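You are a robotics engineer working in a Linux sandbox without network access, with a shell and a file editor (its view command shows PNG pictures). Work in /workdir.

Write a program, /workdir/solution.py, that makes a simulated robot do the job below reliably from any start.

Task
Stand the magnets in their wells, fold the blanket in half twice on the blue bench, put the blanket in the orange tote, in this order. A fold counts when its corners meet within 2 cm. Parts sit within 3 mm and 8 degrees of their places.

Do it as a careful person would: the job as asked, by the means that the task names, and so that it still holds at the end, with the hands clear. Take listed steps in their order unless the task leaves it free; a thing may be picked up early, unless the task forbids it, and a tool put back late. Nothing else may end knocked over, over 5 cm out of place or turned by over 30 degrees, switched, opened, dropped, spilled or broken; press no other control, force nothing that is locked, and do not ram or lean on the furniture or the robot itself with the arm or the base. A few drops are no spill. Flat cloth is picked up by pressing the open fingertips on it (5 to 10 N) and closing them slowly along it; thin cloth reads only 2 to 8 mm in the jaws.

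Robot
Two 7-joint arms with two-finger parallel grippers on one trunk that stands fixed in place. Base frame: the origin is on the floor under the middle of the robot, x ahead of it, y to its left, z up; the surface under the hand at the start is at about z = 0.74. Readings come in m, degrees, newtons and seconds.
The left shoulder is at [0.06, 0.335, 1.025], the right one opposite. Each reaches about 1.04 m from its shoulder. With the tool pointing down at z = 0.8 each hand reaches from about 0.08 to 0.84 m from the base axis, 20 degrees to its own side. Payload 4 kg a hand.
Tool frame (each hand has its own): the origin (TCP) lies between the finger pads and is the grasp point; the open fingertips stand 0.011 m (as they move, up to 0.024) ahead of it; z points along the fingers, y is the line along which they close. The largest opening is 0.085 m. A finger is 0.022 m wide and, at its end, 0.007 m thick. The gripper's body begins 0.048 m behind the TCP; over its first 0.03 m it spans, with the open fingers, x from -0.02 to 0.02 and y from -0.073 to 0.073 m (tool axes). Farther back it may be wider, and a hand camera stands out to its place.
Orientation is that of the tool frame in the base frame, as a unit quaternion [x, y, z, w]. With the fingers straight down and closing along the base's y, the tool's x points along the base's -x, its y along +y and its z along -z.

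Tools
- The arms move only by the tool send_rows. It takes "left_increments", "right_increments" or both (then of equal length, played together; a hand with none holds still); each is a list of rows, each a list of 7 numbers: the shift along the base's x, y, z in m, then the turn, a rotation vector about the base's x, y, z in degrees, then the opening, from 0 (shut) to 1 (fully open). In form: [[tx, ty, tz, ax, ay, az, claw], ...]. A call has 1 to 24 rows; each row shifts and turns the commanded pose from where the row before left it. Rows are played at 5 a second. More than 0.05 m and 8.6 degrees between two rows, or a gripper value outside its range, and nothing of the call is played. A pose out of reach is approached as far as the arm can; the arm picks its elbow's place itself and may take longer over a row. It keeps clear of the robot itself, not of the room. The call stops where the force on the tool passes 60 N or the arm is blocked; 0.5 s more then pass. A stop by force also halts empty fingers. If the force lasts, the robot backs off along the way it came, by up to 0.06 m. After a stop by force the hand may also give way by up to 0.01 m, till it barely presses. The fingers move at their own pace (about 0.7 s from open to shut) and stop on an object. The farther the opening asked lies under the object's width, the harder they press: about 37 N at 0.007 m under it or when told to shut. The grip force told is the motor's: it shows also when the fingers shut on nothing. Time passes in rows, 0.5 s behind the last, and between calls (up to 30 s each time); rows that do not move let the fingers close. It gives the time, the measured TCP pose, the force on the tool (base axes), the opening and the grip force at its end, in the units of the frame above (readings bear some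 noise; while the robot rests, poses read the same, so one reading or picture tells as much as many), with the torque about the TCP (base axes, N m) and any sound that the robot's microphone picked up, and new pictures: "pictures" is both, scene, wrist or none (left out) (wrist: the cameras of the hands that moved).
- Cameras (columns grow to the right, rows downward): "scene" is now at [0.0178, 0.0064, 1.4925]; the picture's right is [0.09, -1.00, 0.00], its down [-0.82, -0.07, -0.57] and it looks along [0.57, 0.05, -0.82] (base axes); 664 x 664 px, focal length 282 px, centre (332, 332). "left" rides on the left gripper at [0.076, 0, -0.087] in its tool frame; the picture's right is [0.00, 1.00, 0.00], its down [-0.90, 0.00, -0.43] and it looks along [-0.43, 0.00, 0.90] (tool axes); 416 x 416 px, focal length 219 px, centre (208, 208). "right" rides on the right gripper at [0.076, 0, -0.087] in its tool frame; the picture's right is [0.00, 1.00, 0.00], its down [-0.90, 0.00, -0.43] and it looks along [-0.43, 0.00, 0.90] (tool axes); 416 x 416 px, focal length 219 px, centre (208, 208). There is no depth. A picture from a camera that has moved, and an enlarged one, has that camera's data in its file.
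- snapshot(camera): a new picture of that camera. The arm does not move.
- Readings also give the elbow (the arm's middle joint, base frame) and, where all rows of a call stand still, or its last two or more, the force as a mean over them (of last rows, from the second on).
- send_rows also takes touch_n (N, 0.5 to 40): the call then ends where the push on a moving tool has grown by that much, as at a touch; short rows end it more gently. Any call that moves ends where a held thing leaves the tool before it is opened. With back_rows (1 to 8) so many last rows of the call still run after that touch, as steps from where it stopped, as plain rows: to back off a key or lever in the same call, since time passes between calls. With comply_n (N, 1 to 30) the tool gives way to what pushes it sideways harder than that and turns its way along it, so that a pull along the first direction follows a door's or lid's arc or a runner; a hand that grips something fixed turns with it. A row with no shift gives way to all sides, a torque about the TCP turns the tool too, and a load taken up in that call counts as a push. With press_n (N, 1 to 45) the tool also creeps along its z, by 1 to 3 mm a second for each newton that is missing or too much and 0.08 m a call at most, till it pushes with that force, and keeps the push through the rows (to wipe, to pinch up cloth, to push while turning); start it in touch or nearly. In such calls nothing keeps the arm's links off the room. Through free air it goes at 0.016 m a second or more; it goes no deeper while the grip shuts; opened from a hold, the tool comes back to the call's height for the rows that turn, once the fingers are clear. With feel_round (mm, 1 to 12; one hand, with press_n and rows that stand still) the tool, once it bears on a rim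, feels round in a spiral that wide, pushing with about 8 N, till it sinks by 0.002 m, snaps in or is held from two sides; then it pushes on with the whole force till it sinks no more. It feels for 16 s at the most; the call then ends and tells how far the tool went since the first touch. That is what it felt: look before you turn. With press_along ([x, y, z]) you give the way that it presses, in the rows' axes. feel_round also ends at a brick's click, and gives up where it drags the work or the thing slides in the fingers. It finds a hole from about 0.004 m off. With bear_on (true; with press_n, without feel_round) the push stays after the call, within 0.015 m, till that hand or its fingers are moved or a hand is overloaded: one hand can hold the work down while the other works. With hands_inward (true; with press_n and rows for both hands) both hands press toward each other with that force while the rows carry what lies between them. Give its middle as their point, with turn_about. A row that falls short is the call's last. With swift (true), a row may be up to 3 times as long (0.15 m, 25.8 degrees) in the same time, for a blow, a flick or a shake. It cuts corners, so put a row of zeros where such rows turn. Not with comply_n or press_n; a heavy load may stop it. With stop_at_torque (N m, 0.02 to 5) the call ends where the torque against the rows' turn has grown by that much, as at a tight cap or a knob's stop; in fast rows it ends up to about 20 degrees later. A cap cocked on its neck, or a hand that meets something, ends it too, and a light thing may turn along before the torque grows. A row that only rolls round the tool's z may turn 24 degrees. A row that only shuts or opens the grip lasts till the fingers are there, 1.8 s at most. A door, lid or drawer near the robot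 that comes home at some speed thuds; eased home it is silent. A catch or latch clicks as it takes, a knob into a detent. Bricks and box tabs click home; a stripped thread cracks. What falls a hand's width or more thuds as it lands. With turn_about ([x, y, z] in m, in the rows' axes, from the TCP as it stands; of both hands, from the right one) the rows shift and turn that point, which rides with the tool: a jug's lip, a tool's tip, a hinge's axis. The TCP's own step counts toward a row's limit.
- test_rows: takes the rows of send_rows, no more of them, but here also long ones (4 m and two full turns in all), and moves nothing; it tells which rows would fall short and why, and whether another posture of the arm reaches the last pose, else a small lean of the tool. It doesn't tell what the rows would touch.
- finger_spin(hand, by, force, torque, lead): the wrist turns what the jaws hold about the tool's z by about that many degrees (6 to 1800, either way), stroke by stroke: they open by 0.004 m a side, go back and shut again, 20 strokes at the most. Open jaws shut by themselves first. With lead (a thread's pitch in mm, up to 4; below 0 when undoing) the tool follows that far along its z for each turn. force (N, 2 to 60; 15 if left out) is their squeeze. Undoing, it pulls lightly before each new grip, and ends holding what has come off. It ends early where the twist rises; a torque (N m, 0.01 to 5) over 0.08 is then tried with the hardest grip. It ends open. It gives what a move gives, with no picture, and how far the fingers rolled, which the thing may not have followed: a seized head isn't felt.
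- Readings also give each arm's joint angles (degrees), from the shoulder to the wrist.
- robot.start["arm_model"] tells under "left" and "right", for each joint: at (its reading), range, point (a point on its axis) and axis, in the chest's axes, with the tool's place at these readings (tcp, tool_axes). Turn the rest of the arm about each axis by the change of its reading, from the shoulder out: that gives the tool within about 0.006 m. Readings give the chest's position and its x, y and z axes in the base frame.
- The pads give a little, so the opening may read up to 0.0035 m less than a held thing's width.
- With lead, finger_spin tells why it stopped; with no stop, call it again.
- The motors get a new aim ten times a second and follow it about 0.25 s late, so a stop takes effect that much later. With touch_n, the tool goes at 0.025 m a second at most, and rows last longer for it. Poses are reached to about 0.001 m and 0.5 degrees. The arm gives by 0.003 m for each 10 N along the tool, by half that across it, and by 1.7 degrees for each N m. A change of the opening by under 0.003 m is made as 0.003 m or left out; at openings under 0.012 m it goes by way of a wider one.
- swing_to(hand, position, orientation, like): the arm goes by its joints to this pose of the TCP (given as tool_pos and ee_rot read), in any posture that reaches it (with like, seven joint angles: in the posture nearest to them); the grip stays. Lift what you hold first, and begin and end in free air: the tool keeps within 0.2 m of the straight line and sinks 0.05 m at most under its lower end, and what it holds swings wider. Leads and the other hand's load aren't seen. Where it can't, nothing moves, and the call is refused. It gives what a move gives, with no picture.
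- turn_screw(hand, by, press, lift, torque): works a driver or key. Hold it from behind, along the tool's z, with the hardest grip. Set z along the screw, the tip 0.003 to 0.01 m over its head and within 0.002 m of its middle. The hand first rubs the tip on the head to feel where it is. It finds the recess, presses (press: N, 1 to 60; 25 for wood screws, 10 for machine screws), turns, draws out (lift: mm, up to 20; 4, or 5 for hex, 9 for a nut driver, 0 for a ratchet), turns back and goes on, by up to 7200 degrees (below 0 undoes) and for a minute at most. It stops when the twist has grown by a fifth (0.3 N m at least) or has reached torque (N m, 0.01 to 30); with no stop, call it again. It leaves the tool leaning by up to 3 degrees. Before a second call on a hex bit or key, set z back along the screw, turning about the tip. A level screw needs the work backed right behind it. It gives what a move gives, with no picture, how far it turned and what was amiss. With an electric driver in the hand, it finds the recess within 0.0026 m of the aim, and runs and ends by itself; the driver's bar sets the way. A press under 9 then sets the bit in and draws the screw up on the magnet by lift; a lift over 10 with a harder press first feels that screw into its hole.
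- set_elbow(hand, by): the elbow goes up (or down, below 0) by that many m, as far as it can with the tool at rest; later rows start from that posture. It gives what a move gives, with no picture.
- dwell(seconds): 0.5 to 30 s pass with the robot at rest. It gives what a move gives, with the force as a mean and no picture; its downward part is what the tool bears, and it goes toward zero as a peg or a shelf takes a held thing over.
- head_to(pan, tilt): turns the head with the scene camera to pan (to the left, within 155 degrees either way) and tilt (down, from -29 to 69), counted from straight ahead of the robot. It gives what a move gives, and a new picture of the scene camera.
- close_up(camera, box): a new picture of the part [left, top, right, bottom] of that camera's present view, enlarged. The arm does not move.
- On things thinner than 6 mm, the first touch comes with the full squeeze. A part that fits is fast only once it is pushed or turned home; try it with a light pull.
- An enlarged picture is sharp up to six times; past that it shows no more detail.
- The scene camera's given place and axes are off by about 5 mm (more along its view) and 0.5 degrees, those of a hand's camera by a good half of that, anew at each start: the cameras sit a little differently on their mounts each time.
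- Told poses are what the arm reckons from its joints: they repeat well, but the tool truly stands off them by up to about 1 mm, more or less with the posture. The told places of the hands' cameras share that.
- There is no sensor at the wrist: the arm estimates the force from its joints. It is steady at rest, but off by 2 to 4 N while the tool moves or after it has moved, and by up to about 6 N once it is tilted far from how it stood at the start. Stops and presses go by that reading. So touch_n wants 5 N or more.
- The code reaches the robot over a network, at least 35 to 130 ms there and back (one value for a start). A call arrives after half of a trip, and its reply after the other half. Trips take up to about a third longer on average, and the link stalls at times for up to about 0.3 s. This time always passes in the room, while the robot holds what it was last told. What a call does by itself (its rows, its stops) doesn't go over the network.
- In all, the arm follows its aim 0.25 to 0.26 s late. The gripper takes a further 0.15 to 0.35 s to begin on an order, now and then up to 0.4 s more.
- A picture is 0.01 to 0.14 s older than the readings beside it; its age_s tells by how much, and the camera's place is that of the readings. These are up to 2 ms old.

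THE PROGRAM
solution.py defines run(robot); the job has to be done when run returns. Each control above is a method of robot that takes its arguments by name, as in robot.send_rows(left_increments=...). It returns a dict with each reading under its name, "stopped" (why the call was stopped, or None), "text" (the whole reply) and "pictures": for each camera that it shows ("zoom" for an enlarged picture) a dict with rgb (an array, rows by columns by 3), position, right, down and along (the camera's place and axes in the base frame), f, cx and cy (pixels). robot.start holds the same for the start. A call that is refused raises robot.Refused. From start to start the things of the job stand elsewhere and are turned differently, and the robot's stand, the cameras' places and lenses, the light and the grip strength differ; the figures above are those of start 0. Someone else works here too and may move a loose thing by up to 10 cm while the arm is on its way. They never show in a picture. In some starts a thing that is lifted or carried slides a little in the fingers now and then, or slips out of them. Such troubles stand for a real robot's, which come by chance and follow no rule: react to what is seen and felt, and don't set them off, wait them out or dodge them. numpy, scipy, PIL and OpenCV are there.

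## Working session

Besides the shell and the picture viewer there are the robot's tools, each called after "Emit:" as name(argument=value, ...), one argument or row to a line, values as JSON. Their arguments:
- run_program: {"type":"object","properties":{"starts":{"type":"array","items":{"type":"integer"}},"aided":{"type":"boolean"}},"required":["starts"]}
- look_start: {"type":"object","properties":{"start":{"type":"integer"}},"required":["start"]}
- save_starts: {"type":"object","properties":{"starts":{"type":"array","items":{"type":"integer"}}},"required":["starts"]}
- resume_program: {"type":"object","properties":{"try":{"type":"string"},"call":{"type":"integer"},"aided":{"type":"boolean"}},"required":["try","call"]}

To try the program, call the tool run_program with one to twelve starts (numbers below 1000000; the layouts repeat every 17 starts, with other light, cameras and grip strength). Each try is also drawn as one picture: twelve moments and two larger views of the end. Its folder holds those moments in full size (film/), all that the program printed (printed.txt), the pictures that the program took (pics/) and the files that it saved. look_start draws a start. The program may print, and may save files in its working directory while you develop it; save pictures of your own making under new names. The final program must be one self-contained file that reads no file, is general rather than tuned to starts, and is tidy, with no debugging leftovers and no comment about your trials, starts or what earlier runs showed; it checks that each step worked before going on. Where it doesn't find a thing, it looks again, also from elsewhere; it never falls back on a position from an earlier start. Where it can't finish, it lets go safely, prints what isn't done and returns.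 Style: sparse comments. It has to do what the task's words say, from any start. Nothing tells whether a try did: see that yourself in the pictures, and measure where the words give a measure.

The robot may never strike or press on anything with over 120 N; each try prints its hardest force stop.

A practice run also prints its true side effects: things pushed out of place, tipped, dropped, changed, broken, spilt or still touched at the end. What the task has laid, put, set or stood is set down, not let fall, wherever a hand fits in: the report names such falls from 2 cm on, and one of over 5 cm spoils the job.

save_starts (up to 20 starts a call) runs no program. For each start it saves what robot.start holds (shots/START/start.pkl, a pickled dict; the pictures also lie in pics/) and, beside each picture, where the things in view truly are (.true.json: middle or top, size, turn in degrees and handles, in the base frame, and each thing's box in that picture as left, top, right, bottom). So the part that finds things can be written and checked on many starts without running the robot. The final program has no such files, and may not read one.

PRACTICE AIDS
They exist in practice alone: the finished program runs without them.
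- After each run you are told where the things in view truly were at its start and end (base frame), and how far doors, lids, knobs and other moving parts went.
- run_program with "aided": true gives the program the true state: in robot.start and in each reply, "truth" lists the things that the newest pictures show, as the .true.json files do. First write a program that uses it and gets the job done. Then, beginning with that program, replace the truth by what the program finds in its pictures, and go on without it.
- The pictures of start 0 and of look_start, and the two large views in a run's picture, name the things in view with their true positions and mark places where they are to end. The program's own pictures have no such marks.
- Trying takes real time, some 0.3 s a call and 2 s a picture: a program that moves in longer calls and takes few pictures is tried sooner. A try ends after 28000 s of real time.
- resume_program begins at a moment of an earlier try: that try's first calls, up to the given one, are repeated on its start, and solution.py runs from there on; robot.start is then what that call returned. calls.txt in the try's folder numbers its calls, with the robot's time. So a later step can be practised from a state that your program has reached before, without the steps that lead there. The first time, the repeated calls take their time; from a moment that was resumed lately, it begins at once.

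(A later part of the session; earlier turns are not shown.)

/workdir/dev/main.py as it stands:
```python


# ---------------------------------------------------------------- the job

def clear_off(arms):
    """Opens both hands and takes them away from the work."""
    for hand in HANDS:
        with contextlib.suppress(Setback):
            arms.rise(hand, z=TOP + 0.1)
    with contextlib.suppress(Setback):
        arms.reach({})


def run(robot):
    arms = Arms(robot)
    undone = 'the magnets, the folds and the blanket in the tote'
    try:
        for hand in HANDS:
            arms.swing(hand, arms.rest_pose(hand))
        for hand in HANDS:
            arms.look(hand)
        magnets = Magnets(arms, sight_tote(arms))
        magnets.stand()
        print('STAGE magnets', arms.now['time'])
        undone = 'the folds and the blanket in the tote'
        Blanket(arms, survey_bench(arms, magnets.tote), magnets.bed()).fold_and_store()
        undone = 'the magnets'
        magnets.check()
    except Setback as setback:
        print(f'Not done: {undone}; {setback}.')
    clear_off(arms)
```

```bash
cd /workdir && ls dev | head -100 && wc -l dev/core.py dev/room.py dev/magnets.py dev/cloth.py dev/main.py && cat build.sh var.sh && cat dev/t30.py
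```

```text
base0.py
base1.py
bench_truth.py
chk3.py
chk5.py
chk6.py
chk7.py
chk_plan.py
chk_plan2.py
cloth.py
cloth_old.py
cloth_v10.py
cloth_v11.py
cloth_v12.py
cloth_v13.py
cloth_v14.py
cloth_v2.py
cloth_v3.py
cloth_v4.py
cloth_v5.py
cloth_v6.py
cloth_v7.py
cloth_v8.py
cloth_v9.py
core.py
core_v2.py
core_v3.py
core_v4.py
core_v5.py
core_v6.py
dbg.py
e1.py
e2.py
e3.py
e4.py
e5.py
e6.py
f1.py
f2.py
hang.py
lg.sh
magnets.py
magnets_v1.py
main.py
mont.py
odd.py
off.py
pics.py
resume.py
room.py
room_v1.py
s2.sh
skew.py
sp.py
sub.py
sum.sh
t1.py
t10.py
t11.py
t12.py
t13.py
t14.py
t15.py
t16.py
t17.py
t18.py
t19.py
t2.py
t20.py
t21.py
t22.py
t23.py
t24.py
t25.py
t26.py
t27.py
t28.py
t29.py
t3.py
t30.py
t31.py
t32.py
t33.py
t4.py
t5.py
t6.py
t7.py
t8.py
t9.py
  555 dev/core.py
  152 dev/room.py
  252 dev/magnets.py
  895 dev/cloth.py
   31 dev/main.py
 1885 total
#!/bin/sh
cat dev/core.py dev/room.py dev/magnets.py dev/cloth.py dev/main.py dev/dbg.py dev/resume.py ${1:-dev/t1.py} > solution.py && python3 -m py_compile solution.py
#!/bin/sh
sed "s/KKK/$2/" $1 > /tmp/var.py && ./build.sh /tmp/var.py; date

_run = run
def run(robot):
    robot = Spy(robot); robot.cap = KKK
    try:
        _run(robot)
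    except Exception:
        print(_tb.format_exc())
        robot.cap = 1e9
        robot.snapshot(camera='scene')
```

```bash
cd /workdir && cat dev/core.py dev/room.py
```

```text
"""Stand the magnets in their wells, fold the blanket twice, and lay it in the tote."""
import collections
import contextlib
import itertools
import math

import cv2
import numpy as np
from scipy import ndimage, optimize
from scipy.spatial.transform import Rotation

HANDS = ('left', 'right')
SIDE = {'left': 1, 'right': -1}
OTHER = {'left': 'right', 'right': 'left'}
UP = np.array([0.0, 0.0, 1.0])

SHOULDER = {h: np.array([0.06, 0.335 * SIDE[h], 1.025]) for h in HANDS}
UPPER_ARM, FOREARM, WRIST_TO_TIP = 0.421, 0.314, 0.333
TIP = 0.024
STROKE = 0.085
TOP = 0.74
BENCH_TINT = np.array([0.75, 0.91, 1.0])


class Setback(Exception):
    """A step did not work out."""


# ---------------------------------------------------------------- geometry
# A pose is [x, y, z, heading, tilt, bank]: the place of the shut fingertips, the way the hand's
# camera faces, and how far the fingers point from straight down to that way and to its right.

def norm(v):
    return np.linalg.norm(v, axis=-1)


def unit(v):
    return v / norm(v)[..., None]


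def way(degrees):
    a = np.radians(degrees)
    return np.stack([np.cos(a), np.sin(a), np.zeros_like(a)], -1)


def heading(v):
    return np.degrees(np.arctan2(v[..., 1], v[..., 0]))


def wrap(degrees):
    return (degrees + 180) % 360 - 180


def at(p, z):
    q = np.array(p, float)
    q[..., 2] = z
    return q


class Frame:
    """A place and a way on the bench top; several at once if they are arrays."""

    def __init__(self, origin, az):
        self.origin, self.az = origin, np.asarray(az, float)
        self.ahead, self.left = way(az), way(az + 90)

    def __call__(self, ahead, left=0.0, up=0.0):
        return self.origin + ahead * self.ahead + left * self.left + up * UP

    def __getitem__(self, index):
        return Frame(self.origin[index], self.az[index])

    def shifted(self, ahead, up=0.0):
        return Frame(self(ahead, 0, up), self.az)

    def turned(self, by):
        return Frame(self.origin, self.az + by)

    def box(self, length, width):
        return np.array([self(a * length / 2, s * width / 2) for a in (-1, -0.5, 0, 0.5, 1) for s in (-1, -0.5, 0, 0.5, 1)])

    def local(self, points):
        d = points[..., :3] - self.origin
        return d @ self.ahead, d @ self.left


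def grid(centre, radius, cell):
    ticks = np.arange(-radius, radius, cell)
    return centre + np.stack([*np.meshgrid(ticks, ticks, indexing='ij'), np.zeros((len(ticks),) * 2)], -1)


def pose(p, az, tilt, bank=0):
    p = np.asarray(p, float)
    return np.stack(np.broadcast_arrays(p[..., 0], p[..., 1], p[..., 2], az, tilt, bank), -1)


def moved(q, by):
    return q + np.concatenate([by, np.zeros_like(by)], -1)


def axes(q):
    t, b = np.radians(q[..., 4:5]), np.radians(q[..., 5:6])
    f, down = way(q[..., 3]), way(q[..., 3] - 90) * np.sin(b) - UP * np.cos(b)
    x, z = f * np.cos(t) - down * np.sin(t), f * np.sin(t) + down * np.cos(t)
    return x, np.cross(z, x), z


def rolled(q, degrees):
    """The pose turned about the line of its fingers."""
    x, y, z = axes(q)
    y = y * math.cos(math.radians(degrees)) + x * math.sin(math.radians(degrees))
    return posed(q[..., :3], np.cross(y, z), y, z)


def posed(p, x, y, z):
    az = wrap(heading(y) + 90)
    tilt = np.arctan2((z * way(az)).sum(-1), (x * way(az)).sum(-1))
    return pose(p, az, np.degrees(tilt), np.degrees(np.arcsin(y[..., 2])))


def rotation(q):
    return Rotation.from_matrix(np.stack(axes(q), -1))


def outward(hand, p):
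    return heading(p[..., :3] - SHOULDER[hand])


def joints(hand, q):
    """Wrist and raised elbow for a pose."""
    wrist = q[..., :3] - WRIST_TO_TIP * axes(q)[2]
    span = norm(wrist - SHOULDER[hand])[..., None]
    along = (wrist - SHOULDER[hand]) / span
    foot = np.clip((UPPER_ARM ** 2 - FOREARM ** 2 + span ** 2) / (2 * span), 0, UPPER_ARM)
    lift = unit(UP - along[..., 2:] * along)
    return wrist, SHOULDER[hand] + foot * along + np.sqrt(UPPER_ARM ** 2 - foot ** 2) * lift


def posture(hand, q):
    """Rough joint angles for a pose, with the elbow up."""
    wrist, elbow = joints(hand, q)
    az = outward(hand, wrist)
    upper, fore, tool = (math.degrees(math.atan2(v @ way(az), v[2])) % 360
                         for v in (elbow - SHOULDER[hand], wrist - elbow, axes(q)[2]))
    roll = SIDE[hand] * (az - heading(axes(q)[1]) - 90)
    return [float(wrap(a)) for a in (-SIDE[hand] * az, upper, 0, fore - upper, 0, max(wrap(tool - fore), 10), roll)]


def strain(hand, q):
    """0 where the arm is at ease, 1 near the end of a joint's range."""
    wrist, elbow = joints(hand, q)
    span = norm(wrist - SHOULDER[hand])
    bend = np.degrees(np.arccos(np.clip((unit(wrist - elbow) * axes(q)[2]).sum(-1), -1, 1)))
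    turn = np.abs(wrap(q[..., 3] - outward(hand, wrist)))
    lead = ((elbow - SHOULDER[hand]) * way(outward(hand, wrist))).sum(-1)
    parts = [(span - 0.63) / 0.09, (span - 0.7) / 0.01, (0.36 - span) / 0.09, (0.3 - span) / 0.02,
             (bend - 85) / 40, (bend - 108) / 5, (turn - 100) / 50, (0.06 - lead) / 0.08]
    return sum(np.maximum(p, 0) ** 2 for p in parts)


def straightness(hand, q):
    """Grows as the wrist nears its straight posture, where it may flip over."""
    wrist, elbow = joints(hand, q)
    out = way(outward(hand, wrist))
    fore, tool = (np.degrees(np.arctan2((v * out).sum(-1), -v[..., 2])) for v in (wrist - elbow, axes(q)[2]))
    return (np.maximum(20 - (fore - tool), 0) / 50) ** 2


def choices(hand, p, az=None, tilt=25, tilts=(0, 40), swing=0, roll=0):
    """Poses at each point p round the wished heading and tilt, and their costs."""
    p = np.asarray(p, float)
    az = outward(hand, p) if az is None else np.broadcast_to(az, p.shape[:-1])
    grid = np.meshgrid(np.arange(-swing, swing + 1, 15), np.arange(tilts[0], tilts[1] + 1, 10 if roll else 5),
                       np.arange(-roll, roll + 1, 15))
    turns, leans, rolls = (a.ravel() for a in grid)
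    q = pose(p[..., None, :], az[..., None] + turns, leans, rolls)
    return q, strain(hand, q) + straightness(hand, q) + (turns / 150) ** 2 + ((leans - tilt) / 80) ** 2 + (rolls / 45) ** 2


def pick(poses, index):
    return np.take_along_axis(poses, index[..., None, None], -2)[..., 0, :]


def easiest(hand, p, *wishes, **freedom):
    """The least strained of the choices, and its cost."""
    q, cost = choices(hand, p, *wishes, **freedom)
    return pick(q, cost.argmin(-1)), cost.min(-1)


def resting(hand, focus):
    """A pose out of the way of work at a point."""
    p = SHOULDER[hand] + 0.5 * way(outward(hand, focus) + SIDE[hand] * 40)
    return pose(at(p, 1.06), outward(hand, p), 25)


def screened(across, down):
    """How far bearings from a hand's camera lie outside its picture, and how far behind its open fingers."""
    outside = np.maximum(np.maximum(abs(across), -down) - 0.87, down - 0.56)
    return np.maximum(outside, 0), np.clip(np.minimum(down - 0.1, abs(across) - 0.28), 0, 0.1)


def sightings(hand, points):
    """Poses from which the hand's camera shows some points closely and steeply, and their costs."""
    centre = points.mean(0)
    ups, backs, turns, leans = (a.ravel() for a in np.meshgrid(
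        np.arange(0.15, 0.47, 0.035), np.arange(-0.04, 0.29, 0.04), np.arange(-45, 46, 15), np.arange(0, 61, 6)))
    az = outward(hand, centre) + turns
    q = pose(centre + ups[:, None] * UP - backs[:, None] * way(az), az, leans)
    x, y, z = axes(q)
    rays = points[:, None] - (q[:, :3] + 0.076 * x - 0.111 * z)
    depth, across, down = ((rays * axis).sum(-1) for axis in (0.9 * z - 0.43 * x, y, -0.9 * x - 0.43 * z))
    outside, shaded = screened(across / np.maximum(depth, 0.01), down / np.maximum(depth, 0.01))
    blur = (rays ** 2).sum(-1) / -rays[..., 2]
    return q, (strain(hand, q) + straightness(hand, q) + (turns / 120) ** 2
               + 30 * outside.max(0) + 8 * shaded.max(0) + 20 * shaded.mean(0) + 3 * blur.max(0))


def in_reach(hand, q):
    """The pose, drawn back toward the shoulder if it is too far out."""
    wrist = joints(hand, q)[0]
    return moved(q, -max(norm(wrist - SHOULDER[hand]) - 0.7, 0) * way(outward(hand, wrist)))


HAND_BALLS = np.array([  # tool x, tool y, distance behind the tips, radius
    [0, 0, 0.02, 0.022], [0, 0.04, 0.075, 0.03], [0, -0.04, 0.075, 0.03], [0, 0, 0.13, 0.045],
    [0.076, 0, 0.125, 0.03], [0.06, 0, 0.175, 0.045], [0, 0, 0.2, 0.045], [0, 0, 0.27, 0.045], [0, 0, 0.333, 0.055]])
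RADII = np.r_[HAND_BALLS[:, 3], np.full(7, 0.055)]


def balls(hand, q):
    x, y, z = (a[..., None, :] for a in axes(q))
    wrist, elbow = (a[..., None, :] for a in joints(hand, q))
    s = np.array([0.25, 0.5, 0.75, 1.0])[:, None]
    b = HAND_BALLS
    return np.concatenate([q[..., None, :3] + b[:, :1] * x + b[:, 1:2] * y - b[:, 2:3] * z,
                           wrist + s * (elbow - wrist), elbow + s[:3] * (SHOULDER[hand] - elbow)], -2)


def clearance(poses):
    """Free space between the two arms."""
    a, b = (balls(h, poses[h]) for h in HANDS)
    squares = (a * a).sum(-1)[..., :, None] + (b * b).sum(-1)[..., None, :] - 2 * a @ b.swapaxes(-1, -2)
    return (np.sqrt(abs(squares)) - (RADII[:, None] + RADII)).min((-1, -2))


# ---------------------------------------------------------------- pictures

Patch = collections.namedtuple('Patch', 'middle radius roundness points')


def rings(mask):
    """The outlines of a mask's patches as (column, row), largest first."""
    found = cv2.findContours(mask.astype(np.uint8), cv2.RETR_EXTERNAL, cv2.CHAIN_APPROX_NONE)[0]
    return [ring[:, 0] for ring in sorted(found, key=cv2.contourArea, reverse=True)]


def filled(ring, like):
    return cv2.fillPoly(np.zeros(like.shape, np.uint8), [ring], 1) > 0


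class View:
    def __init__(self, picture, gain=1.0, shift=(0, 0, 0), camera=None):
        self.rgb, self.camera = np.asarray(picture['rgb']), camera
        self.axes = np.array([picture['right'], picture['down'], picture['along']], float)
        self.place = np.asarray(picture['position'], float) + shift @ self.axes
        self.f = picture['f']
        self.centre = np.array([picture['cx'], picture['cy']]) - 0.5
        soft = cv2.GaussianBlur(self.rgb.astype(np.float32), (0, 0), 0.8) * gain + 2
        self.r, self.g, self.b = np.moveaxis(soft, -1, 0)

    def pixel(self, points):
        d = (points - self.place) @ self.axes.T
        return self.centre + self.f * d[..., :2] / np.maximum(d[..., 2:], 1e-3)

    def shows(self, points, border=6):
        px = self.pixel(points)
        return ((px > border) & (px < self.rgb.shape[0] - border)).all(-1)

    def unscreened(self, points):
        """Whether a hand's camera sees points past the fingers."""
        across, down = np.moveaxis((self.pixel(points) - self.centre) / self.f, -1, 0)
        return sum(screened(across, down)) < 0.03

    def ray(self, pixels):
        d = (np.asarray(pixels, float) - self.centre) / self.f
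        return d @ self.axes[:2] + self.axes[2]

    def ground(self, pixels, z=TOP):
        ray = self.ray(pixels)
        return self.place + ray * (z - self.place[2]) / np.minimum(ray[..., 2:], -0.05)

    def sample(self, image, points, outside=0.0):
        px = self.pixel(points)
        return ndimage.map_coordinates(image.astype(np.float32), [px[..., 1], px[..., 0]], order=1, cval=outside)

    def yellow(self):
        return (self.b < 0.8 * self.g) & (self.g > 0.73 * self.r) & (self.g < 0.99 * self.r) & (self.r > 35)

    def orange(self):
        return (self.g < 0.7 * self.r) & (self.b < 0.9 * self.g) & (self.r > 60)

    def pale_blue(self):
        tinted = (self.r < 0.84 * self.b) & (self.g > 0.83 * self.b) & (self.g < 0.99 * self.b) & (self.g > 65)
        return tinted & (self.g > 0.68 * np.median(self.g[tinted])) if tinted.any() else tinted

    def deep_blue(self):
        glare = np.clip((self.b - 170) / 60, 0, 1)
        return (self.r < (0.6 + 0.2 * glare) * self.b) & (self.g < (0.78 + 0.07 * glare) * self.b) & (self.b > 45)

    def patches(self, mask, z):
        """The patches of a mask, laid onto a level."""
        labels, _ = ndimage.label(mask)
        for pixels in ndimage.value_indices(labels, ignore_value=0).values():
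            points = self.ground(np.stack(pixels[::-1], -1), z)
            areas = ((points - self.place) @ self.axes[2]) ** 3 / (self.f ** 2 * (self.place[2] - z))
            middle = np.average(points, 0, areas)
            radius = math.sqrt(abs(areas.sum()) / math.pi)
            yield Patch(middle, radius, radius / max(norm(points - middle).max(), radius), points)

    def white_balance(self):
        """Gains that give the bench, the bluest wide surface, its true tint."""
        lit = np.stack([self.r, self.g, self.b], -1)[(self.g > 60) & (self.b < 250)]
        tint = lit[:, 0] / lit[:, 2]
        gain = BENCH_TINT / np.median(lit[tint < 1.08 * np.percentile(tint, 4)], 0)
        return gain / gain[1]

    def mount_error(self, tcp, turn, gap):
        """How far the camera sits off its told place, from the open fingers' outline; None if that is not clear."""
        pads = tcp + turn.apply([[x, s * gap / 2, z] for s in (-1, 1)
                                 for x, z in ((0.011, 0.011), (-0.011, 0.011), (-0.011, -0.02))])
        px = self.pixel(pads).reshape(2, 3, 2)
        rows = np.arange(int(px[0, 0, 1]) + 14, int(px[0, 1, 1]) + 26)
        edges = []
        for (column, _), s in zip(px[:, 1], (-1, 1)):
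            columns = int(column) + s * np.arange(-14, 28)
            strip = self.rgb[rows[:, None], columns].sum(-1).astype(float)
            level = (strip[:, :4].mean(1) + np.percentile(strip, 15, axis=1)) / 2
            first = np.maximum((strip < level[:, None]).argmax(1), 1)
            light, dark = (strip[np.arange(len(rows)), first + k] for k in (-1, 0))
            edges.append(columns[first] - s * (level - dark) / np.maximum(light - dark, 1))

        def misfit(shift):
            outline = self.pixel(pads - shift @ self.axes).reshape(2, 3, 2)
            return np.concatenate([np.interp(rows, p[:, 1], p[:, 0]) - e for p, e in zip(outline, edges)])

        fit = optimize.least_squares(misfit, np.zeros(3), x_scale=0.001, loss='cauchy', f_scale=0.5)
        return fit.x if np.percentile(abs(fit.fun), 90) < 0.8 else None


# ---------------------------------------------------------------- motion

class Arms:
    def __init__(self, robot):
        self.robot = robot
        self.now = robot.start
        self.claw = {h: 1.0 for h in HANDS}
        self.gain, self.shift = {}, {}
        scene = View(robot.start['pictures']['scene'])
        self.focus = scene.ground(scene.centre)

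    def call(self, name, **arguments):
        try:
            reply = getattr(self.robot, name)(**arguments)
        except self.robot.Refused as refusal:
            raise Setback(f'{name} was refused: {refusal}') from refusal
        if 'left_tool_pos' in reply:
            self.now = reply
        return reply

    def look(self, camera, reply=None):
        """A camera's view, from a reply if it holds one; the camera is calibrated as soon as a view allows it."""
< truncated lines 372-396 >
...hand) > 0.001

    def turned(self, hand):
        return Rotation.from_quat(self.now[hand + '_ee_rot'])

    def tip(self, hand):
        return np.array(self.now[hand + '_tool_pos']) + self.turned(hand).apply([0, 0, TIP])

    def pose(self, hand):
        return posed(self.tip(hand), *self.turned(hand).as_matrix().T)

    def play(self, rows, pictures='none', **options):
        count = len(next(iter(rows.values())))
        for i in range(0, count, 24):
            part = {h + '_increments': np.asarray(r[i:i + 24], float).tolist() for h, r in rows.items()}
            reply = self.call('send_rows', pictures=pictures if i + 24 >= count else 'none', **part, **options)
            if reply['stopped']:
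                break
        return reply

    def route(self, ways, step=0.045, ease=False):
        """Poses of both hands, row by row, along the given waypoints."""
        knots = {}
        for h, points in ways.items():
            k = np.array([self.pose(h), *points])
            out = outward(h, k)
            k[:, 3] = out + wrap(k[:, 3] - out)
            knots[h] = k
        legs = [np.diff(k, axis=0) for k in knots.values()]
        length = np.max([np.maximum(norm(d[:, :3]) / step, norm(d[:, 3:]) / 7.5) for d in legs], 0)
        marks = np.r_[0, np.cumsum(length + 1e-6)]
        pace = np.ones(math.ceil(marks[-1]))
        if ease and len(pace) > 1:
            pace = np.r_[0.25, 0.6, pace[1:], 0.6, 0.25]
        times = np.r_[0, np.cumsum(pace)] / pace.sum() * marks[-1]
        return {h: np.stack([np.interp(times, marks, k[:, i]) for i in range(6)], 1) for h, k in knots.items()}

    def room(self, track):
        """Free space between the arms at each row of a route."""
        return clearance({h: track.get(h, self.pose(h)) for h in HANDS})

    def glide(self, ways, step=0.045, rest=0, ease=True, pictures='none', openings=None, close=False, **options):
        """Moves the hands together through their waypoints, and checks that they got there.

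        Their openings change to the given ones on the way; `close` is for hands that work side by side.
        """
        track = self.route(ways, step, ease)
        room = self.room(track)
        if close:
            print('room', room.min())
        if room[1:].min() < min(-0.06 * close, room[0] - 0.003):
            raise Setback('the arms would meet')
        rows = {}
        for h, q in track.items():
            turn = Rotation.concatenate([self.turned(h), rotation(q[1:])])
            place = q[:, :3] - turn.apply([0, 0, TIP])
            steps = np.c_[np.diff(place, axis=0), (turn[1:] * turn[:-1].inv()).as_rotvec(degrees=True)]
            steps[:, 3:] /= np.maximum(norm(steps[:, 3:]) / 8.5, 1)[:, None]
            before, self.claw[h] = self.claw[h], (openings or {}).get(h, self.claw[h] * STROKE) / STROKE
            rows[h] = np.r_[np.c_[steps, np.linspace(before, self.claw[h], len(q))[1:]], np.tile([0] * 6 + [self.claw[h]], (rest, 1))]
        reply = self.play(rows, pictures, **options)
        if not options and any(norm(self.tip(h) - q[-1, :3]) > 0.02 for h, q in track.items()):
            raise Setback('a hand did not get to its place')
        return reply

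    def go(self, hand, *points, **options):
        return self.glide({hand: points}, **options)

    def view_from(self, hand, *points, rest=0):
        return self.look(hand, self.go(hand, *points, rest=rest, pictures='wrist'))

    def swing(self, hand, q):
        """Goes by the joints, to a posture with the elbow up and the wrist mid-range; partly by rows if there is no such way."""
        turn = rotation(q)
        for _ in range(3):
            with contextlib.suppress(Setback):
                self.call('swing_to', hand=hand, position=(q[:3] - turn.apply([0, 0, TIP])).tolist(),
                          orientation=turn.as_quat().tolist(), like=posture(hand, q))
                break
            track = self.route({hand: [q]})[hand]
            self.go(hand, track[len(track) // 2])
        if norm(self.tip(hand) - q[:3]) > 0.02:
            self.go(hand, q)

    def at_ease(self, hand):
        angles = self.now[hand + '_joint angles']
        sag = norm(self.now[hand + '_elbow'] - joints(hand, self.pose(hand))[1])
        return sag < 0.12 and angles[5] > 0 and max(abs(angles[2]), abs(angles[4])) < 80

    def grip(self, hands, opening):
        for h in hands:
            self.claw[h] = min(opening / STROKE, 1.0)
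        self.play({h: [[0] * 6 + [self.claw[h]]] for h in hands})

    def rest_pose(self, hand):
        return resting(hand, self.focus)

    def rise(self, *hands, z=0.88):
        low = {h: [in_reach(h, at(self.pose(h), z))] for h in hands if self.tip(h)[2] < z - 0.01}
        if low:
            self.glide(low, close=True)

    def withdraw(self, hand):
        """One hand opens and goes to its rest."""
        if self.claw[hand] < 1:
            self.grip([hand], STROKE)
        self.rise(hand, z=0.92)
        if not self.at_ease(hand):
            self.swing(hand, self.rest_pose(hand))
        elif norm(self.tip(hand) - self.rest_pose(hand)[:3]) > 0.01:
            self.go(hand, self.rest_pose(hand))

    def tight(self, goals):
        """Whether the arms would come close on their direct ways."""
        room = self.room(self.route({h: [goals[h]] for h in HANDS}))
        return room.min() < min(0.04, room[0] - 0.005, room[-1] - 0.005)

    def first(self, goals):
        """The hand that should lead if the two go to their goals one after the other."""
        return max(HANDS, key=lambda h: self.room(self.route(
            {h: [goals[h]] * 2, OTHER[h]: [self.pose(OTHER[h]), goals[OTHER[h]]]})).clip(max=0.05).min())

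    def reach(self, goals, pictures='none'):
        """Takes the open hands to their poses or else their rests; by way of these if they are in each other's way."""
        for h in HANDS:
            self.claw[h] = 1.0
        rests = {h: self.rest_pose(h) for h in HANDS}
        goals = rests | goals
        cramped = [h for h in HANDS if not self.at_ease(h)]
        if cramped or self.tight(goals):
            self.rise(*HANDS)
            leader = self.first(rests)
            for h in (leader, OTHER[leader]):
                (self.swing if h in cramped else self.go)(h, rests[h])
        if self.tight(goals):
            leader = self.first(goals)
            self.go(leader, goals[leader])
        moving = [h for h in HANDS if norm(self.tip(h) - goals[h][:3]) > 0.005 or self.gap(h) < STROKE - 0.003
                  or (self.turned(h).inv() * rotation(goals[h])).magnitude() > 0.03]
        return self.glide({h: [goals[h]] for h in moving or HANDS}, pictures=pictures)

    def view_at(self, hand, q):
        return self.look(hand, self.reach({hand: q}, 'wrist'))

    def overlook(self, points):
        """A view of some points from above, by the hand that gets it more easily."""
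        options = []
        for h in HANDS:
            q, cost = sightings(h, points)
            q, cost = q[cost.argsort()[:200]], np.sort(cost)[:200]
            cost += 5 * (clearance({h: q, OTHER[h]: self.rest_pose(OTHER[h])}) < 0.06)
            options.append((cost.min(), h, q[cost.argmin()]))
        self.rise(*HANDS, z=TOP + 0.08)
        return self.view_at(*min(options)[1:])


def nearer(point):
    """The hand that gets to a point more easily."""
    return min(HANDS, key=lambda h: easiest(h, point, tilts=(0, 40 + 100 * (point[2] - TOP)))[1]
               + 0.2 * norm(point - SHOULDER[h]))


# ---------------------------------------------------------------- the tote and the bench

RIM, FLOOR = 0.032, 0.004


class Tote(Frame):
    """The tote's middle and long axis, as one view shows them."""

    def __init__(self, view, az):
        orange = view.orange()
        ring = next(iter(rings(ndimage.binary_dilation(orange, iterations=3))), None)
        if ring is None:
            raise Setback('the tote is not in view')
        ring = cv2.convexHull(np.concatenate(rings(orange & filled(ring, orange))))[:, 0]
        rim = view.ground(ring, TOP + RIM)
        centre, size, turn = cv2.minAreaRect(rim[:, :2].astype(np.float32))
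        self.width, self.length = sorted(size)
        if not 0.12 < self.width < self.length < 0.6:
            raise Setback('the tote is not in view')
        turn += 90 * (size[0] < size[1])
        super().__init__(np.r_[centre, TOP], az + wrap(2 * (turn - az)) / 2)
        fullness = cv2.contourArea(rim[:, :2].astype(np.float32)) / (self.width * self.length)
        self.whole = view.shows(rim, 3).all() and ring[:, 1].max() < 0.81 * len(view.rgb) and fullness > 0.93

    def outside(self, points):
        """How far points lie outside the rim."""
        ahead, left = self.local(points)
        return np.maximum(abs(ahead) - self.length / 2, abs(left) - self.width / 2)

    def row(self, end):
        """Points on the strip across one end of the tote."""
        return self.shifted(end * (self.length / 2 - 0.03), RIM / 2).box(0.05, self.width)

    def divider(self, wells):
        """Where along the tote the wall behind the row of wells stands, given where that is."""
        return 2 * wells - math.copysign(self.length / 2, wells)


def sight_tote(arms):
    """The tote as the scene camera shows it."""
    view = arms.look('scene')
    pan = float(heading(view.axes[2]))
    for turn in (35, -35, 70, -70, 0):
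        try:
            return Tote(view, pan)
        except Setback:
            view = arms.look('scene', arms.call('head_to', pan=pan + turn, tilt=50))
    raise Setback('the tote was not found')


def survey_tote(arms, tote):
    """The tote and a view of it from above."""
    for margin in (0.07, 0.12, 0.18, 0.12):
        view = arms.overlook(tote.shifted(0, RIM).box(tote.length + margin, tote.width + margin))
        try:
            tote = Tote(view, tote.az)
        except Setback:
            arms.reach({})
            tote = sight_tote(arms)
            continue
        print('tote', tote.origin, tote.az, tote.length, tote.width, tote.whole)
        if tote.whole:
            return tote, view
    raise Setback('got no clear view of the tote')


class Bench:
    """A map of the blue bench: its near edge, the blanket's place, and the room round that."""
    CELL, RADIUS = 0.005, 0.9

    def __init__(self, views, centre, tote):
        self.tote = tote
        self.cells = cells = grid(at(centre, TOP), self.RADIUS, self.CELL)
        blue = ndimage.binary_opening(np.any([v.sample(v.pale_blue(), cells) > 0.5 for v in views], 0), iterations=2)
        if not blue.any():
            raise Setback('the bench is not in view')
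        ring = rings(ndimage.binary_closing(blue, iterations=4))[0]
        hull = filled(cv2.convexHull(ring), blue)
        yellow = np.any([v.sample(v.yellow(), cells) > 0.5 for v in views], 0) & hull & ~blue
        heap = next(iter(rings(ndimage.binary_opening(yellow, iterations=2))), None)
        if heap is None:
            raise Setback('the blanket is not in view')
        heap = filled(heap, blue)
        self.heap = cells[heap].mean(0)
        free = (blue | ndimage.binary_dilation(heap, iterations=4)) & hull
        free = ~ndimage.binary_opening(~free, iterations=2, border_value=1) | (tote.outside(cells) < 0.03) & hull
        self.space = self.CELL * (ndimage.distance_transform_edt(free) - ndimage.distance_transform_edt(~free) - 2)
        self.clutter = self.CELL * ndimage.distance_transform_edt(~ndimage.binary_opening(hull & ~free, iterations=3))
        self.front = self.near_edge(ring)
        self.ahead = self.front.ahead
        self.depth = self.front.local(cells[hull])[0].max()
        spots = cells[::3, ::3].reshape(-1, 3)
        self.spots = spots[(self.room(spots) > 0.012) & (norm(spots - self.heap) < 0.55)]
        self.middle = self.spots[self.room(self.spots).argmax()]

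    def near_edge(self, ring):
        rim = self.cells[ring[:, 1], ring[:, 0]]
        corners = cv2.approxPolyDP(cv2.convexHull(ring), 3, True)[:, 0]
        corners = self.cells[corners[:, 1], corners[:, 0]]
        sides = [line(a, b) for a, b in zip(corners, np.roll(corners, 1, 0))]
        sides = [Frame(f.origin, f.az + 180 * (f.local(self.heap)[0] < 0)) for f in sides]
        f = max(sides, key=lambda f: (f.origin @ f.ahead > 0) * (abs(f.local(rim)[0]) < 0.015).sum())
        ahead, left = f.local(rim[abs(f.local(rim)[0]) < 0.02])
        slope, offset = np.polyfit(left, ahead, 1)
        return Frame(f(offset + 2 * self.CELL), wrap(f.az - math.degrees(slope)))

    def read(self, field, points):
        index = (points[..., :2] - self.cells[0, 0, :2]) / self.CELL
        values = ndimage.map_coordinates(field, index.reshape(-1, 2).T, order=1, mode='nearest')
        return values.reshape(index.shape[:-1])

    def room(self, points):
        """How far points lie from anything that is not free bench."""
        return np.minimum(self.read(self.space, points), self.tote.outside(points))

    def crowding(self, points):
        """A cost for cloth that is drawn along close by the tote or other things."""
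        return (np.maximum(0.07 - np.minimum(self.read(self.clutter, points), self.tote.outside(points)), 0).max(0) / 0.025) ** 2

    def headroom(self, centres, radii):
        """How far some balls keep from what stands on the bench and from the wall behind it."""
        outside = self.tote.outside(centres)
        floor = np.where(abs(outside) < 0.7 * radii + 0.004, RIM + 0.004, (outside < 0) * 0.008)
        wall = self.depth - 0.05 - self.front.local(centres)[0]
        floor = np.where(self.read(self.clutter, centres) < radii + 0.01, np.where(wall < 0.22, 0.3, 0.13), floor)
        return (np.minimum(centres[..., 2] - TOP - floor, wall) - radii).min(-1)

    def edge(self, margin):
        """Frames along the near edge that have free bench to both sides."""
        along = self.front.local(self.heap)[1] + np.arange(-0.5, 0.5, 0.01)[:, None]
        room = np.min([self.room(self.front(a, along + s * margin)) for a in (0.04, 0.14, 0.24) for s in (-1, 0, 1)], 0)
        along = along[room >= min(room.max(), 0.004)]
        return Frame(self.front(0, along), np.full(len(along), self.front.az))


def line(left, right):
    return Frame((left + right) / 2, heading(left - right) - 90)


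def survey_bench(arms, tote):
    """Maps the bench from the head and both hands; the head turns for more views if need be."""
    reply = arms.reach({}, pictures='both')
    views = [arms.look(camera, reply) for camera in ('scene', *HANDS)]
    for turn in (35, -35, 0):
        with contextlib.suppress(Setback):
            bench = Bench(views, arms.focus, tote)
            arms.focus = bench.middle
            return bench
        views.append(arms.look('scene', arms.call('head_to', pan=float(heading(tote.origin)) + turn, tilt=50)))
    raise Setback('the blanket was not found on the blue bench')
```

```bash
cd /workdir && sed -n 366,400p dev/core.py; cat dev/magnets.py; cat dev/main.py
```

```text
        if 'left_tool_pos' in reply:
            self.now = reply
        return reply

    def look(self, camera, reply=None):
        """A camera's view, from a reply if it holds one; the camera is calibrated as soon as a view allows it."""
        if not reply or camera not in reply['pictures']:
            reply = self.call('snapshot', camera=camera)
        picture = reply['pictures'][camera]
        if camera not in self.gain:
            self.gain[camera] = View(picture).white_balance()
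        if camera in HANDS and camera not in self.shift and reply is self.now and self.gap(camera) > STROKE - 0.0005:
            shift = View(picture).mount_error(self.now[camera + '_tool_pos'], self.turned(camera), self.gap(camera))
            print('shift', camera, shift, self.gain[camera])
            if shift is not None:
                self.shift[camera] = shift
        return View(picture, self.gain[camera], self.shift.get(camera, (0, 0, 0)), camera)

    def enlarge(self, view, points):
        """The part of the camera's present view that shows some points."""
        px, size = view.pixel(points), len(view.rgb)
        half = np.clip(np.ptp(px, axis=0).max() / 2, size / 12, size / 4)
        middle = np.clip((px.min(0) + px.max(0)) / 2, half, size - half)
        reply = self.call('close_up', camera=view.camera, box=[int(a) for a in (*(middle - half), *(middle + half))])
        return View(reply['pictures']['zoom'], self.gain[view.camera], self.shift.get(view.camera, (0, 0, 0)))

    def gap(self, hand):
        return self.now[hand + '_finger_gap']

    def holds(self, hand):
        return self.claw[hand] == 0 and self.gap(hand) > 0.001

    def turned(self, hand):
        return Rotation.from_quat(self.now[hand + '_ee_rot'])



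# ---------------------------------------------------------------- the magnets

KNOB, KNOB_LEVEL, WELL, WELL_DEPTH, WELL_LEVEL = 0.011, 0.029, 0.017, 0.01, 0.011
CARRY = 0.047


def knobs(view, level=KNOB_LEVEL):
    return [p for p in view.patches(view.deep_blue(), TOP + level) if 0.55 * KNOB < p.radius < 1.7 * KNOB]


def wells(view):
    red = view.r - (view.g + view.b) / 2
    floors = (view.r > 1.2 * view.g) & (red > 15) & (red > 0.45 * ndimage.maximum_filter(red, 7))
    return [p for p in view.patches(floors, TOP + WELL_LEVEL) if 0.75 * WELL < p.radius < 1.2 * WELL and p.roundness > 0.75]


def apart(a, b):
    return norm((a - b)[..., :2])


def nearest(patches, point):
    best = min(patches, key=lambda p: apart(p.middle, point), default=None)
    if best is None or apart(best.middle, point) > 0.02:
        raise Setback('a magnet or a well is not where it was seen')
    return best


def lying_way(knob):
    """The way from the stem to the knob of a magnet that lies on its side."""
    spread = knob.points - knob.middle
    along, across = np.linalg.svd(spread, full_matrices=False)[2][:2]
    return along * np.sign((spread @ along) @ (spread @ across) ** 2)


def gripping(point, az, tilt, foot):
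    """The pose in which the fingertips hold the knob of a magnet that stands at a point."""
    q = pose(at(point, TOP + foot + KNOB_LEVEL), az, tilt)
    return moved(q, 0.011 * axes(q)[2])


def peering(point, az, tilt):
    """A pose from which the hand's camera looks steeply down on a point, past the fingers."""
    q = pose(at(point, TOP + 0.075), az, np.minimum(tilt, 30))
    x, _, z = axes(q)
    slant = np.radians(np.clip(0, q[..., 4:5] - 20, q[..., 4:5] + 8))
    return moved(q, at(0.111 * z - 0.076 * x, 0) - 0.15 * np.tan(slant) * way(q[..., 3]))


class Magnets:
    def __init__(self, arms, tote):
        self.arms, self.tote = arms, tote
        self.seats, self.count, self.end = [], 1, 0

    def loose(self, view):
        """The magnets in view that have not been stood in a well."""
        return [p.middle for p in knobs(view) if self.tote.outside(p.middle) < 0.25
                and all(apart(p.middle, self.tote(*seat)) > 0.02 for seat in self.seats)]

    def survey(self):
        """The loose magnets and the empty wells; the row of wells gets a second look if it is not all accounted for."""
        arms = self.arms
        self.tote, view = survey_tote(arms, self.tote)
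        self.end = self.end or min((-1, 1), key=lambda end: view.sample(view.r, self.tote.row(end)).mean())
        row = self.tote.row(self.end)
        close = arms.enlarge(view, row)
        for last in (False, True):
            seen = [p.middle for p in knobs(close, FLOOR + KNOB_LEVEL)]
            seats = [seat for seat in self.seats if any(apart(p, self.tote(*seat)) < 0.015 for p in seen)]
            empty = [p.middle for p in wells(close) if self.tote.outside(p.middle) < -WELL]
            print('survey', len(seats), len(empty), len(self.loose(view)), [round(1000 * min(apart(p, self.tote(*seat)) for p in seen + [UP])) for seat in self.seats])
            if last or len(seats) == len(self.seats) and len(seats + empty) >= max(self.count, len(seats + self.loose(view))):
                break
            close = arms.overlook(row)
        self.seats, self.count = seats, max(self.count, len(seats + empty))
        return self.loose(view), empty

    def search(self):
        """Looks for loose magnets all round the tote."""
        for ahead, left in ((0.2, 0), (-0.25, 0), (0, -0.25), (0, 0.3), (0.25, -0.2), (0.25, 0.3)):
            view = self.arms.overlook(Frame(self.tote(ahead, left), self.tote.az).box(0.3, 0.3))
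            loose = [p for p in self.loose(view) if self.tote.outside(p) > 0]
            if loose:
                return loose
        return []

    def foot(self, magnet):
        return FLOOR * (self.tote.outside(magnet) < 0)

    def effort(self, hand, q):
        idle = OTHER[hand]
        return (strain(hand, q) + straightness(hand, q) + (wrap(q[..., 3] - outward(hand, q)) / 250) ** 2
                + 5 * (clearance({hand: q, idle: self.arms.rest_pose(idle)}) < 0.08))

    def plan(self, magnet, well, others):
        """The hand, its tilt, and its headings at the magnet and at the well."""
        tote, tilts = self.tote, np.arange(-25, 41, 5)
        picks = gripping(magnet, (tote.az + np.arange(0, 360, 15))[:, None], tilts, 0)
        drops = gripping(well, (tote.az + np.arange(0, 360, 90))[:, None], tilts, FLOOR)
        x, y, z = (a[..., None, :] for a in axes(picks))
        edges = np.array(list(itertools.product((-0.011, 0, 0.011), (-0.028, -0.018, 0.018, 0.028), (0, 0.02))))
        fingers = picks[..., None, :3] + edges[:, :1] * x + edges[:, 1:2] * y - edges[:, 2:] * z
        divider = abs(tote.local(fingers)[0] - tote.divider(tote.local(well)[0])) + np.maximum(tote.outside(fingers), 0)
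        room = np.min([abs(tote.outside(fingers)), divider, *(apart(fingers, p) - KNOB for p in others)], 0).min(-1)
        plans = []
        for h in HANDS:
            pick_cost, drop_cost = (self.effort(h, q) + strain(h, peering(p, q[..., 3], tilts))
                                    for q, p in ((picks, magnet), (drops, well)))
            pick_cost += (np.maximum(0.012 - room, 0) / 0.008) ** 2
            drop_cost[1::2] += 0.15
            cost = pick_cost.min(0) + drop_cost.min(0) + (tilts / 45) ** 2
            i = cost.argmin()
            plans.append((cost[i], h, tilts[i], picks[pick_cost[:, i].argmin(), i, 3], drops[drop_cost[:, i].argmin(), i, 3]))
        print('plan', min(plans))
        return min(plans)[1:]

    def calibrate(self, hand):
        for spot in (self.tote(0.1, 0.25), self.tote(0.05), self.tote(0, 0.2), self.tote(0.3, 0.2)):
            if hand not in self.arms.shift:
                self.arms.view_at(hand, easiest(hand, at(spot, TOP + 0.1) - 0.03 * way(outward(hand, spot)), tilts=(0, 70))[0])

    def carry(self, hand, *points, **options):
        self.arms.go(hand, *points, **options)
        if not self.arms.holds(hand):
            raise Setback('the magnet slipped out')

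    def grasp(self, hand, q):
        """Comes down round the knob and grips it."""
        arms = self.arms
        arms.go(hand, moved(q, 0.045 * UP), moved(q, 0.028 * UP))
        arms.go(hand, q, step=0.005, ease=False, touch_n=8)
        if arms.tip(hand)[2] > q[2] + 0.011:
            raise Setback('something is in the way of the fingers')
        arms.grip([hand], 0)
        print('miss', q[:3] - arms.tip(hand), arms.gap(hand))
        if not KNOB < arms.gap(hand) < 2.4 * KNOB:
            raise Setback('missed the magnet')

    def lower(self, hand, q):
        """Comes down toward a pose until the magnet bears on something; gives the height that is left."""
        self.carry(hand, moved(q, -0.008 * UP), step=0.0025, ease=False, touch_n=7)
        return self.arms.tip(hand)[2] - q[2]

    def bring(self, hand, q, up=0.02):
        """Carries the magnet over the tote's rim, and down to just above a pose."""
        here = self.arms.pose(hand)
        z = max(here[2], q[2] + CARRY - FLOOR)
        self.carry(hand, moved(here, (z - here[2]) * UP), moved(q, (z - q[2]) * UP), step=0.035)
        self.carry(hand, moved(q, up * UP), step=0.005, ease=False, touch_n=8)

    def set_upright(self, hand, view, magnet):
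        """Lays a tipped magnet out on the tote's floor, where there is room to turn it onto its base."""
        arms, foot = self.arms, self.foot(magnet)
        knob = nearest(knobs(view, foot + KNOB), magnet)
        axis = lying_way(knob)
        flips, tilts = np.array([0, 180])[:, None, None], np.arange(0, 31, 10)[:, None]
        ways = self.tote.az + np.arange(0, 360, 15)
        spots = self.tote(0, 0, FLOOR) + 0.06 * way(ways)
        start = pose(at(knob.middle + 0.004 * axis, TOP + foot + 0.004), heading(axis) + flips, tilts)
        start[..., 2] += KNOB * np.sin(np.radians(tilts))
        rest = pose(spots, ways + flips, tilts)
        rest[..., 2] = start[..., 2] - foot + FLOOR
        under, over = pose(spots + 0.006 * UP, ways, -25), pose(spots + 0.03 * UP, ways, 55)
        cost = sum(self.effort(hand, q) for q in (start, rest, under, over)) + (tilts / 30) ** 2
        i, j, k = np.unravel_index(cost.argmin(), cost.shape)
        print('upright', cost.min(), knob.middle, axis, start[i, j, 0], rest[i, j, k])
        arms.claw[hand] = 0.04 / STROKE
        self.grasp(hand, start[i, j, 0])
        self.bring(hand, rest[i, j, k], 0.008)
        self.lower(hand, rest[i, j, k])
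        arms.grip([hand], 0.04)
        arms.rise(hand, z=TOP + 0.06)
        knob = nearest(knobs(arms.view_from(hand, peering(spots[k], ways[k], 0), rest=2), FLOOR + KNOB), spots[k])
        axis = lying_way(knob)
        self.grasp(hand, pose(at(knob.middle + 0.002 * axis, under[k, 2]), heading(axis), -25))
        self.bring(hand, over[k], 0.014)
        self.lower(hand, over[k])
        arms.grip([hand], 0.045)

    def insert(self, hand, q):
        """Lowers the held magnet into a well, trying round the aim if it lands on the rim."""
        self.bring(hand, q, WELL_DEPTH + 0.005)
        for offset in (np.zeros(3), *0.0017 * way(q[3] + np.array([0, 180, 60, 240, 120, 300]))):
            if offset.any():
                self.carry(hand, moved(self.arms.pose(hand), 0.004 * UP), moved(q, offset + (WELL_DEPTH + 0.005) * UP))
            height = self.lower(hand, moved(q, offset))
            print('height', height, q[:3] - self.arms.tip(hand))
            if height < 0.7 * WELL_DEPTH:
                return
        raise Setback('the magnet did not go into its well')

    def move(self, magnet, well, others):
        """Looks closely at the well and at the magnet, and brings the one into the other."""
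        arms, foot = self.arms, self.foot(magnet)
        hand, tilt, pick_az, drop_az = self.plan(magnet, well, others)
        self.calibrate(hand)
        arms.reach({hand: moved(peering(well, drop_az, tilt), 0.04 * UP)})
        arms.claw[hand] = (0.031 if foot else 0.036) / STROKE
        grip = None
        try:
            if well is not magnet:
                well = nearest(wells(arms.view_from(hand, peering(well, drop_az, tilt), rest=2)), well).middle
            view = arms.view_from(hand, peering(magnet, pick_az, tilt), rest=2)
            knob = nearest(knobs(view, foot + KNOB_LEVEL), magnet)
            print('knob', knob.middle, knob.radius, knob.roundness, 'well', well)
            if knob.roundness < 0.84:
                return self.set_upright(hand, view, knob.middle)
            q = gripping(knob.middle, pick_az, tilt, foot)
            self.grasp(hand, q)
            grip = arms.pose(hand)
            ahead = (q - grip)[:3] @ way(pick_az)
            if well is magnet:
                grip = pose(self.tote(0, 0, grip[2] - TOP), pick_az, tilt)
                raise Setback('a magnet covers the last well')
            self.insert(hand, gripping(well - ahead * way(drop_az), drop_az, tilt, FLOOR + grip[2] - q[2]))
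            self.seats.append(self.tote.local(well))
        except Setback as setback:
            print('setback', setback)
            if arms.holds(hand):
                grip = pose(self.tote(0, 0, 0.03), *arms.pose(hand)[3:]) if grip is None else grip
                self.bring(hand, grip, 0.012)
                self.lower(hand, moved(grip, -0.015 * UP))
        finally:
            arms.grip([hand], max(0.031, arms.gap(hand)))
            arms.rise(hand, z=TOP + 0.08)

    def stand(self):
        """Stands magnets in the wells until all are full."""
        for _ in range(20):
            loose, empty = self.survey()
            empty = empty or [p for p in loose if self.tote.outside(p) < 0]
            if len(self.seats) >= self.count and not empty:
                return
            loose = loose or self.search()
            if not loose or not empty:
                break
            magnet = min(loose, key=self.tote.outside)
            others = [p for p in loose if p is not magnet] + [self.tote(*seat) for seat in self.seats]
            with contextlib.suppress(Setback):
                self.move(magnet, max(empty, key=lambda p: apart(p, magnet)), others)
        raise Setback('not every well has its magnet')

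    def check(self):
        self.survey()
        if len(self.seats) < self.count:
            raise Setback('a magnet has left its well')

    def bed(self):
        """Where along the tote the middle of its large compartment lies."""
        wells = np.mean(self.seats, 0)[0]
        return (self.tote.divider(wells) - math.copysign(self.tote.length / 2, wells)) / 2


# ---------------------------------------------------------------- the job

def clear_off(arms):
    """Opens both hands and takes them away from the work."""
    for hand in HANDS:
        with contextlib.suppress(Setback):
            arms.rise(hand, z=TOP + 0.1)
    with contextlib.suppress(Setback):
        arms.reach({})


def run(robot):
    arms = Arms(robot)
    undone = 'the magnets, the folds and the blanket in the tote'
    try:
        for hand in HANDS:
            arms.swing(hand, arms.rest_pose(hand))
        for hand in HANDS:
            arms.look(hand)
        magnets = Magnets(arms, sight_tote(arms))
        magnets.stand()
        print('STAGE magnets', arms.now['time'])
        undone = 'the folds and the blanket in the tote'
        Blanket(arms, survey_bench(arms, magnets.tote), magnets.bed()).fold_and_store()
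        undone = 'the magnets'
        magnets.check()
    except Setback as setback:
        print(f'Not done: {undone}; {setback}.')
    clear_off(arms)
```

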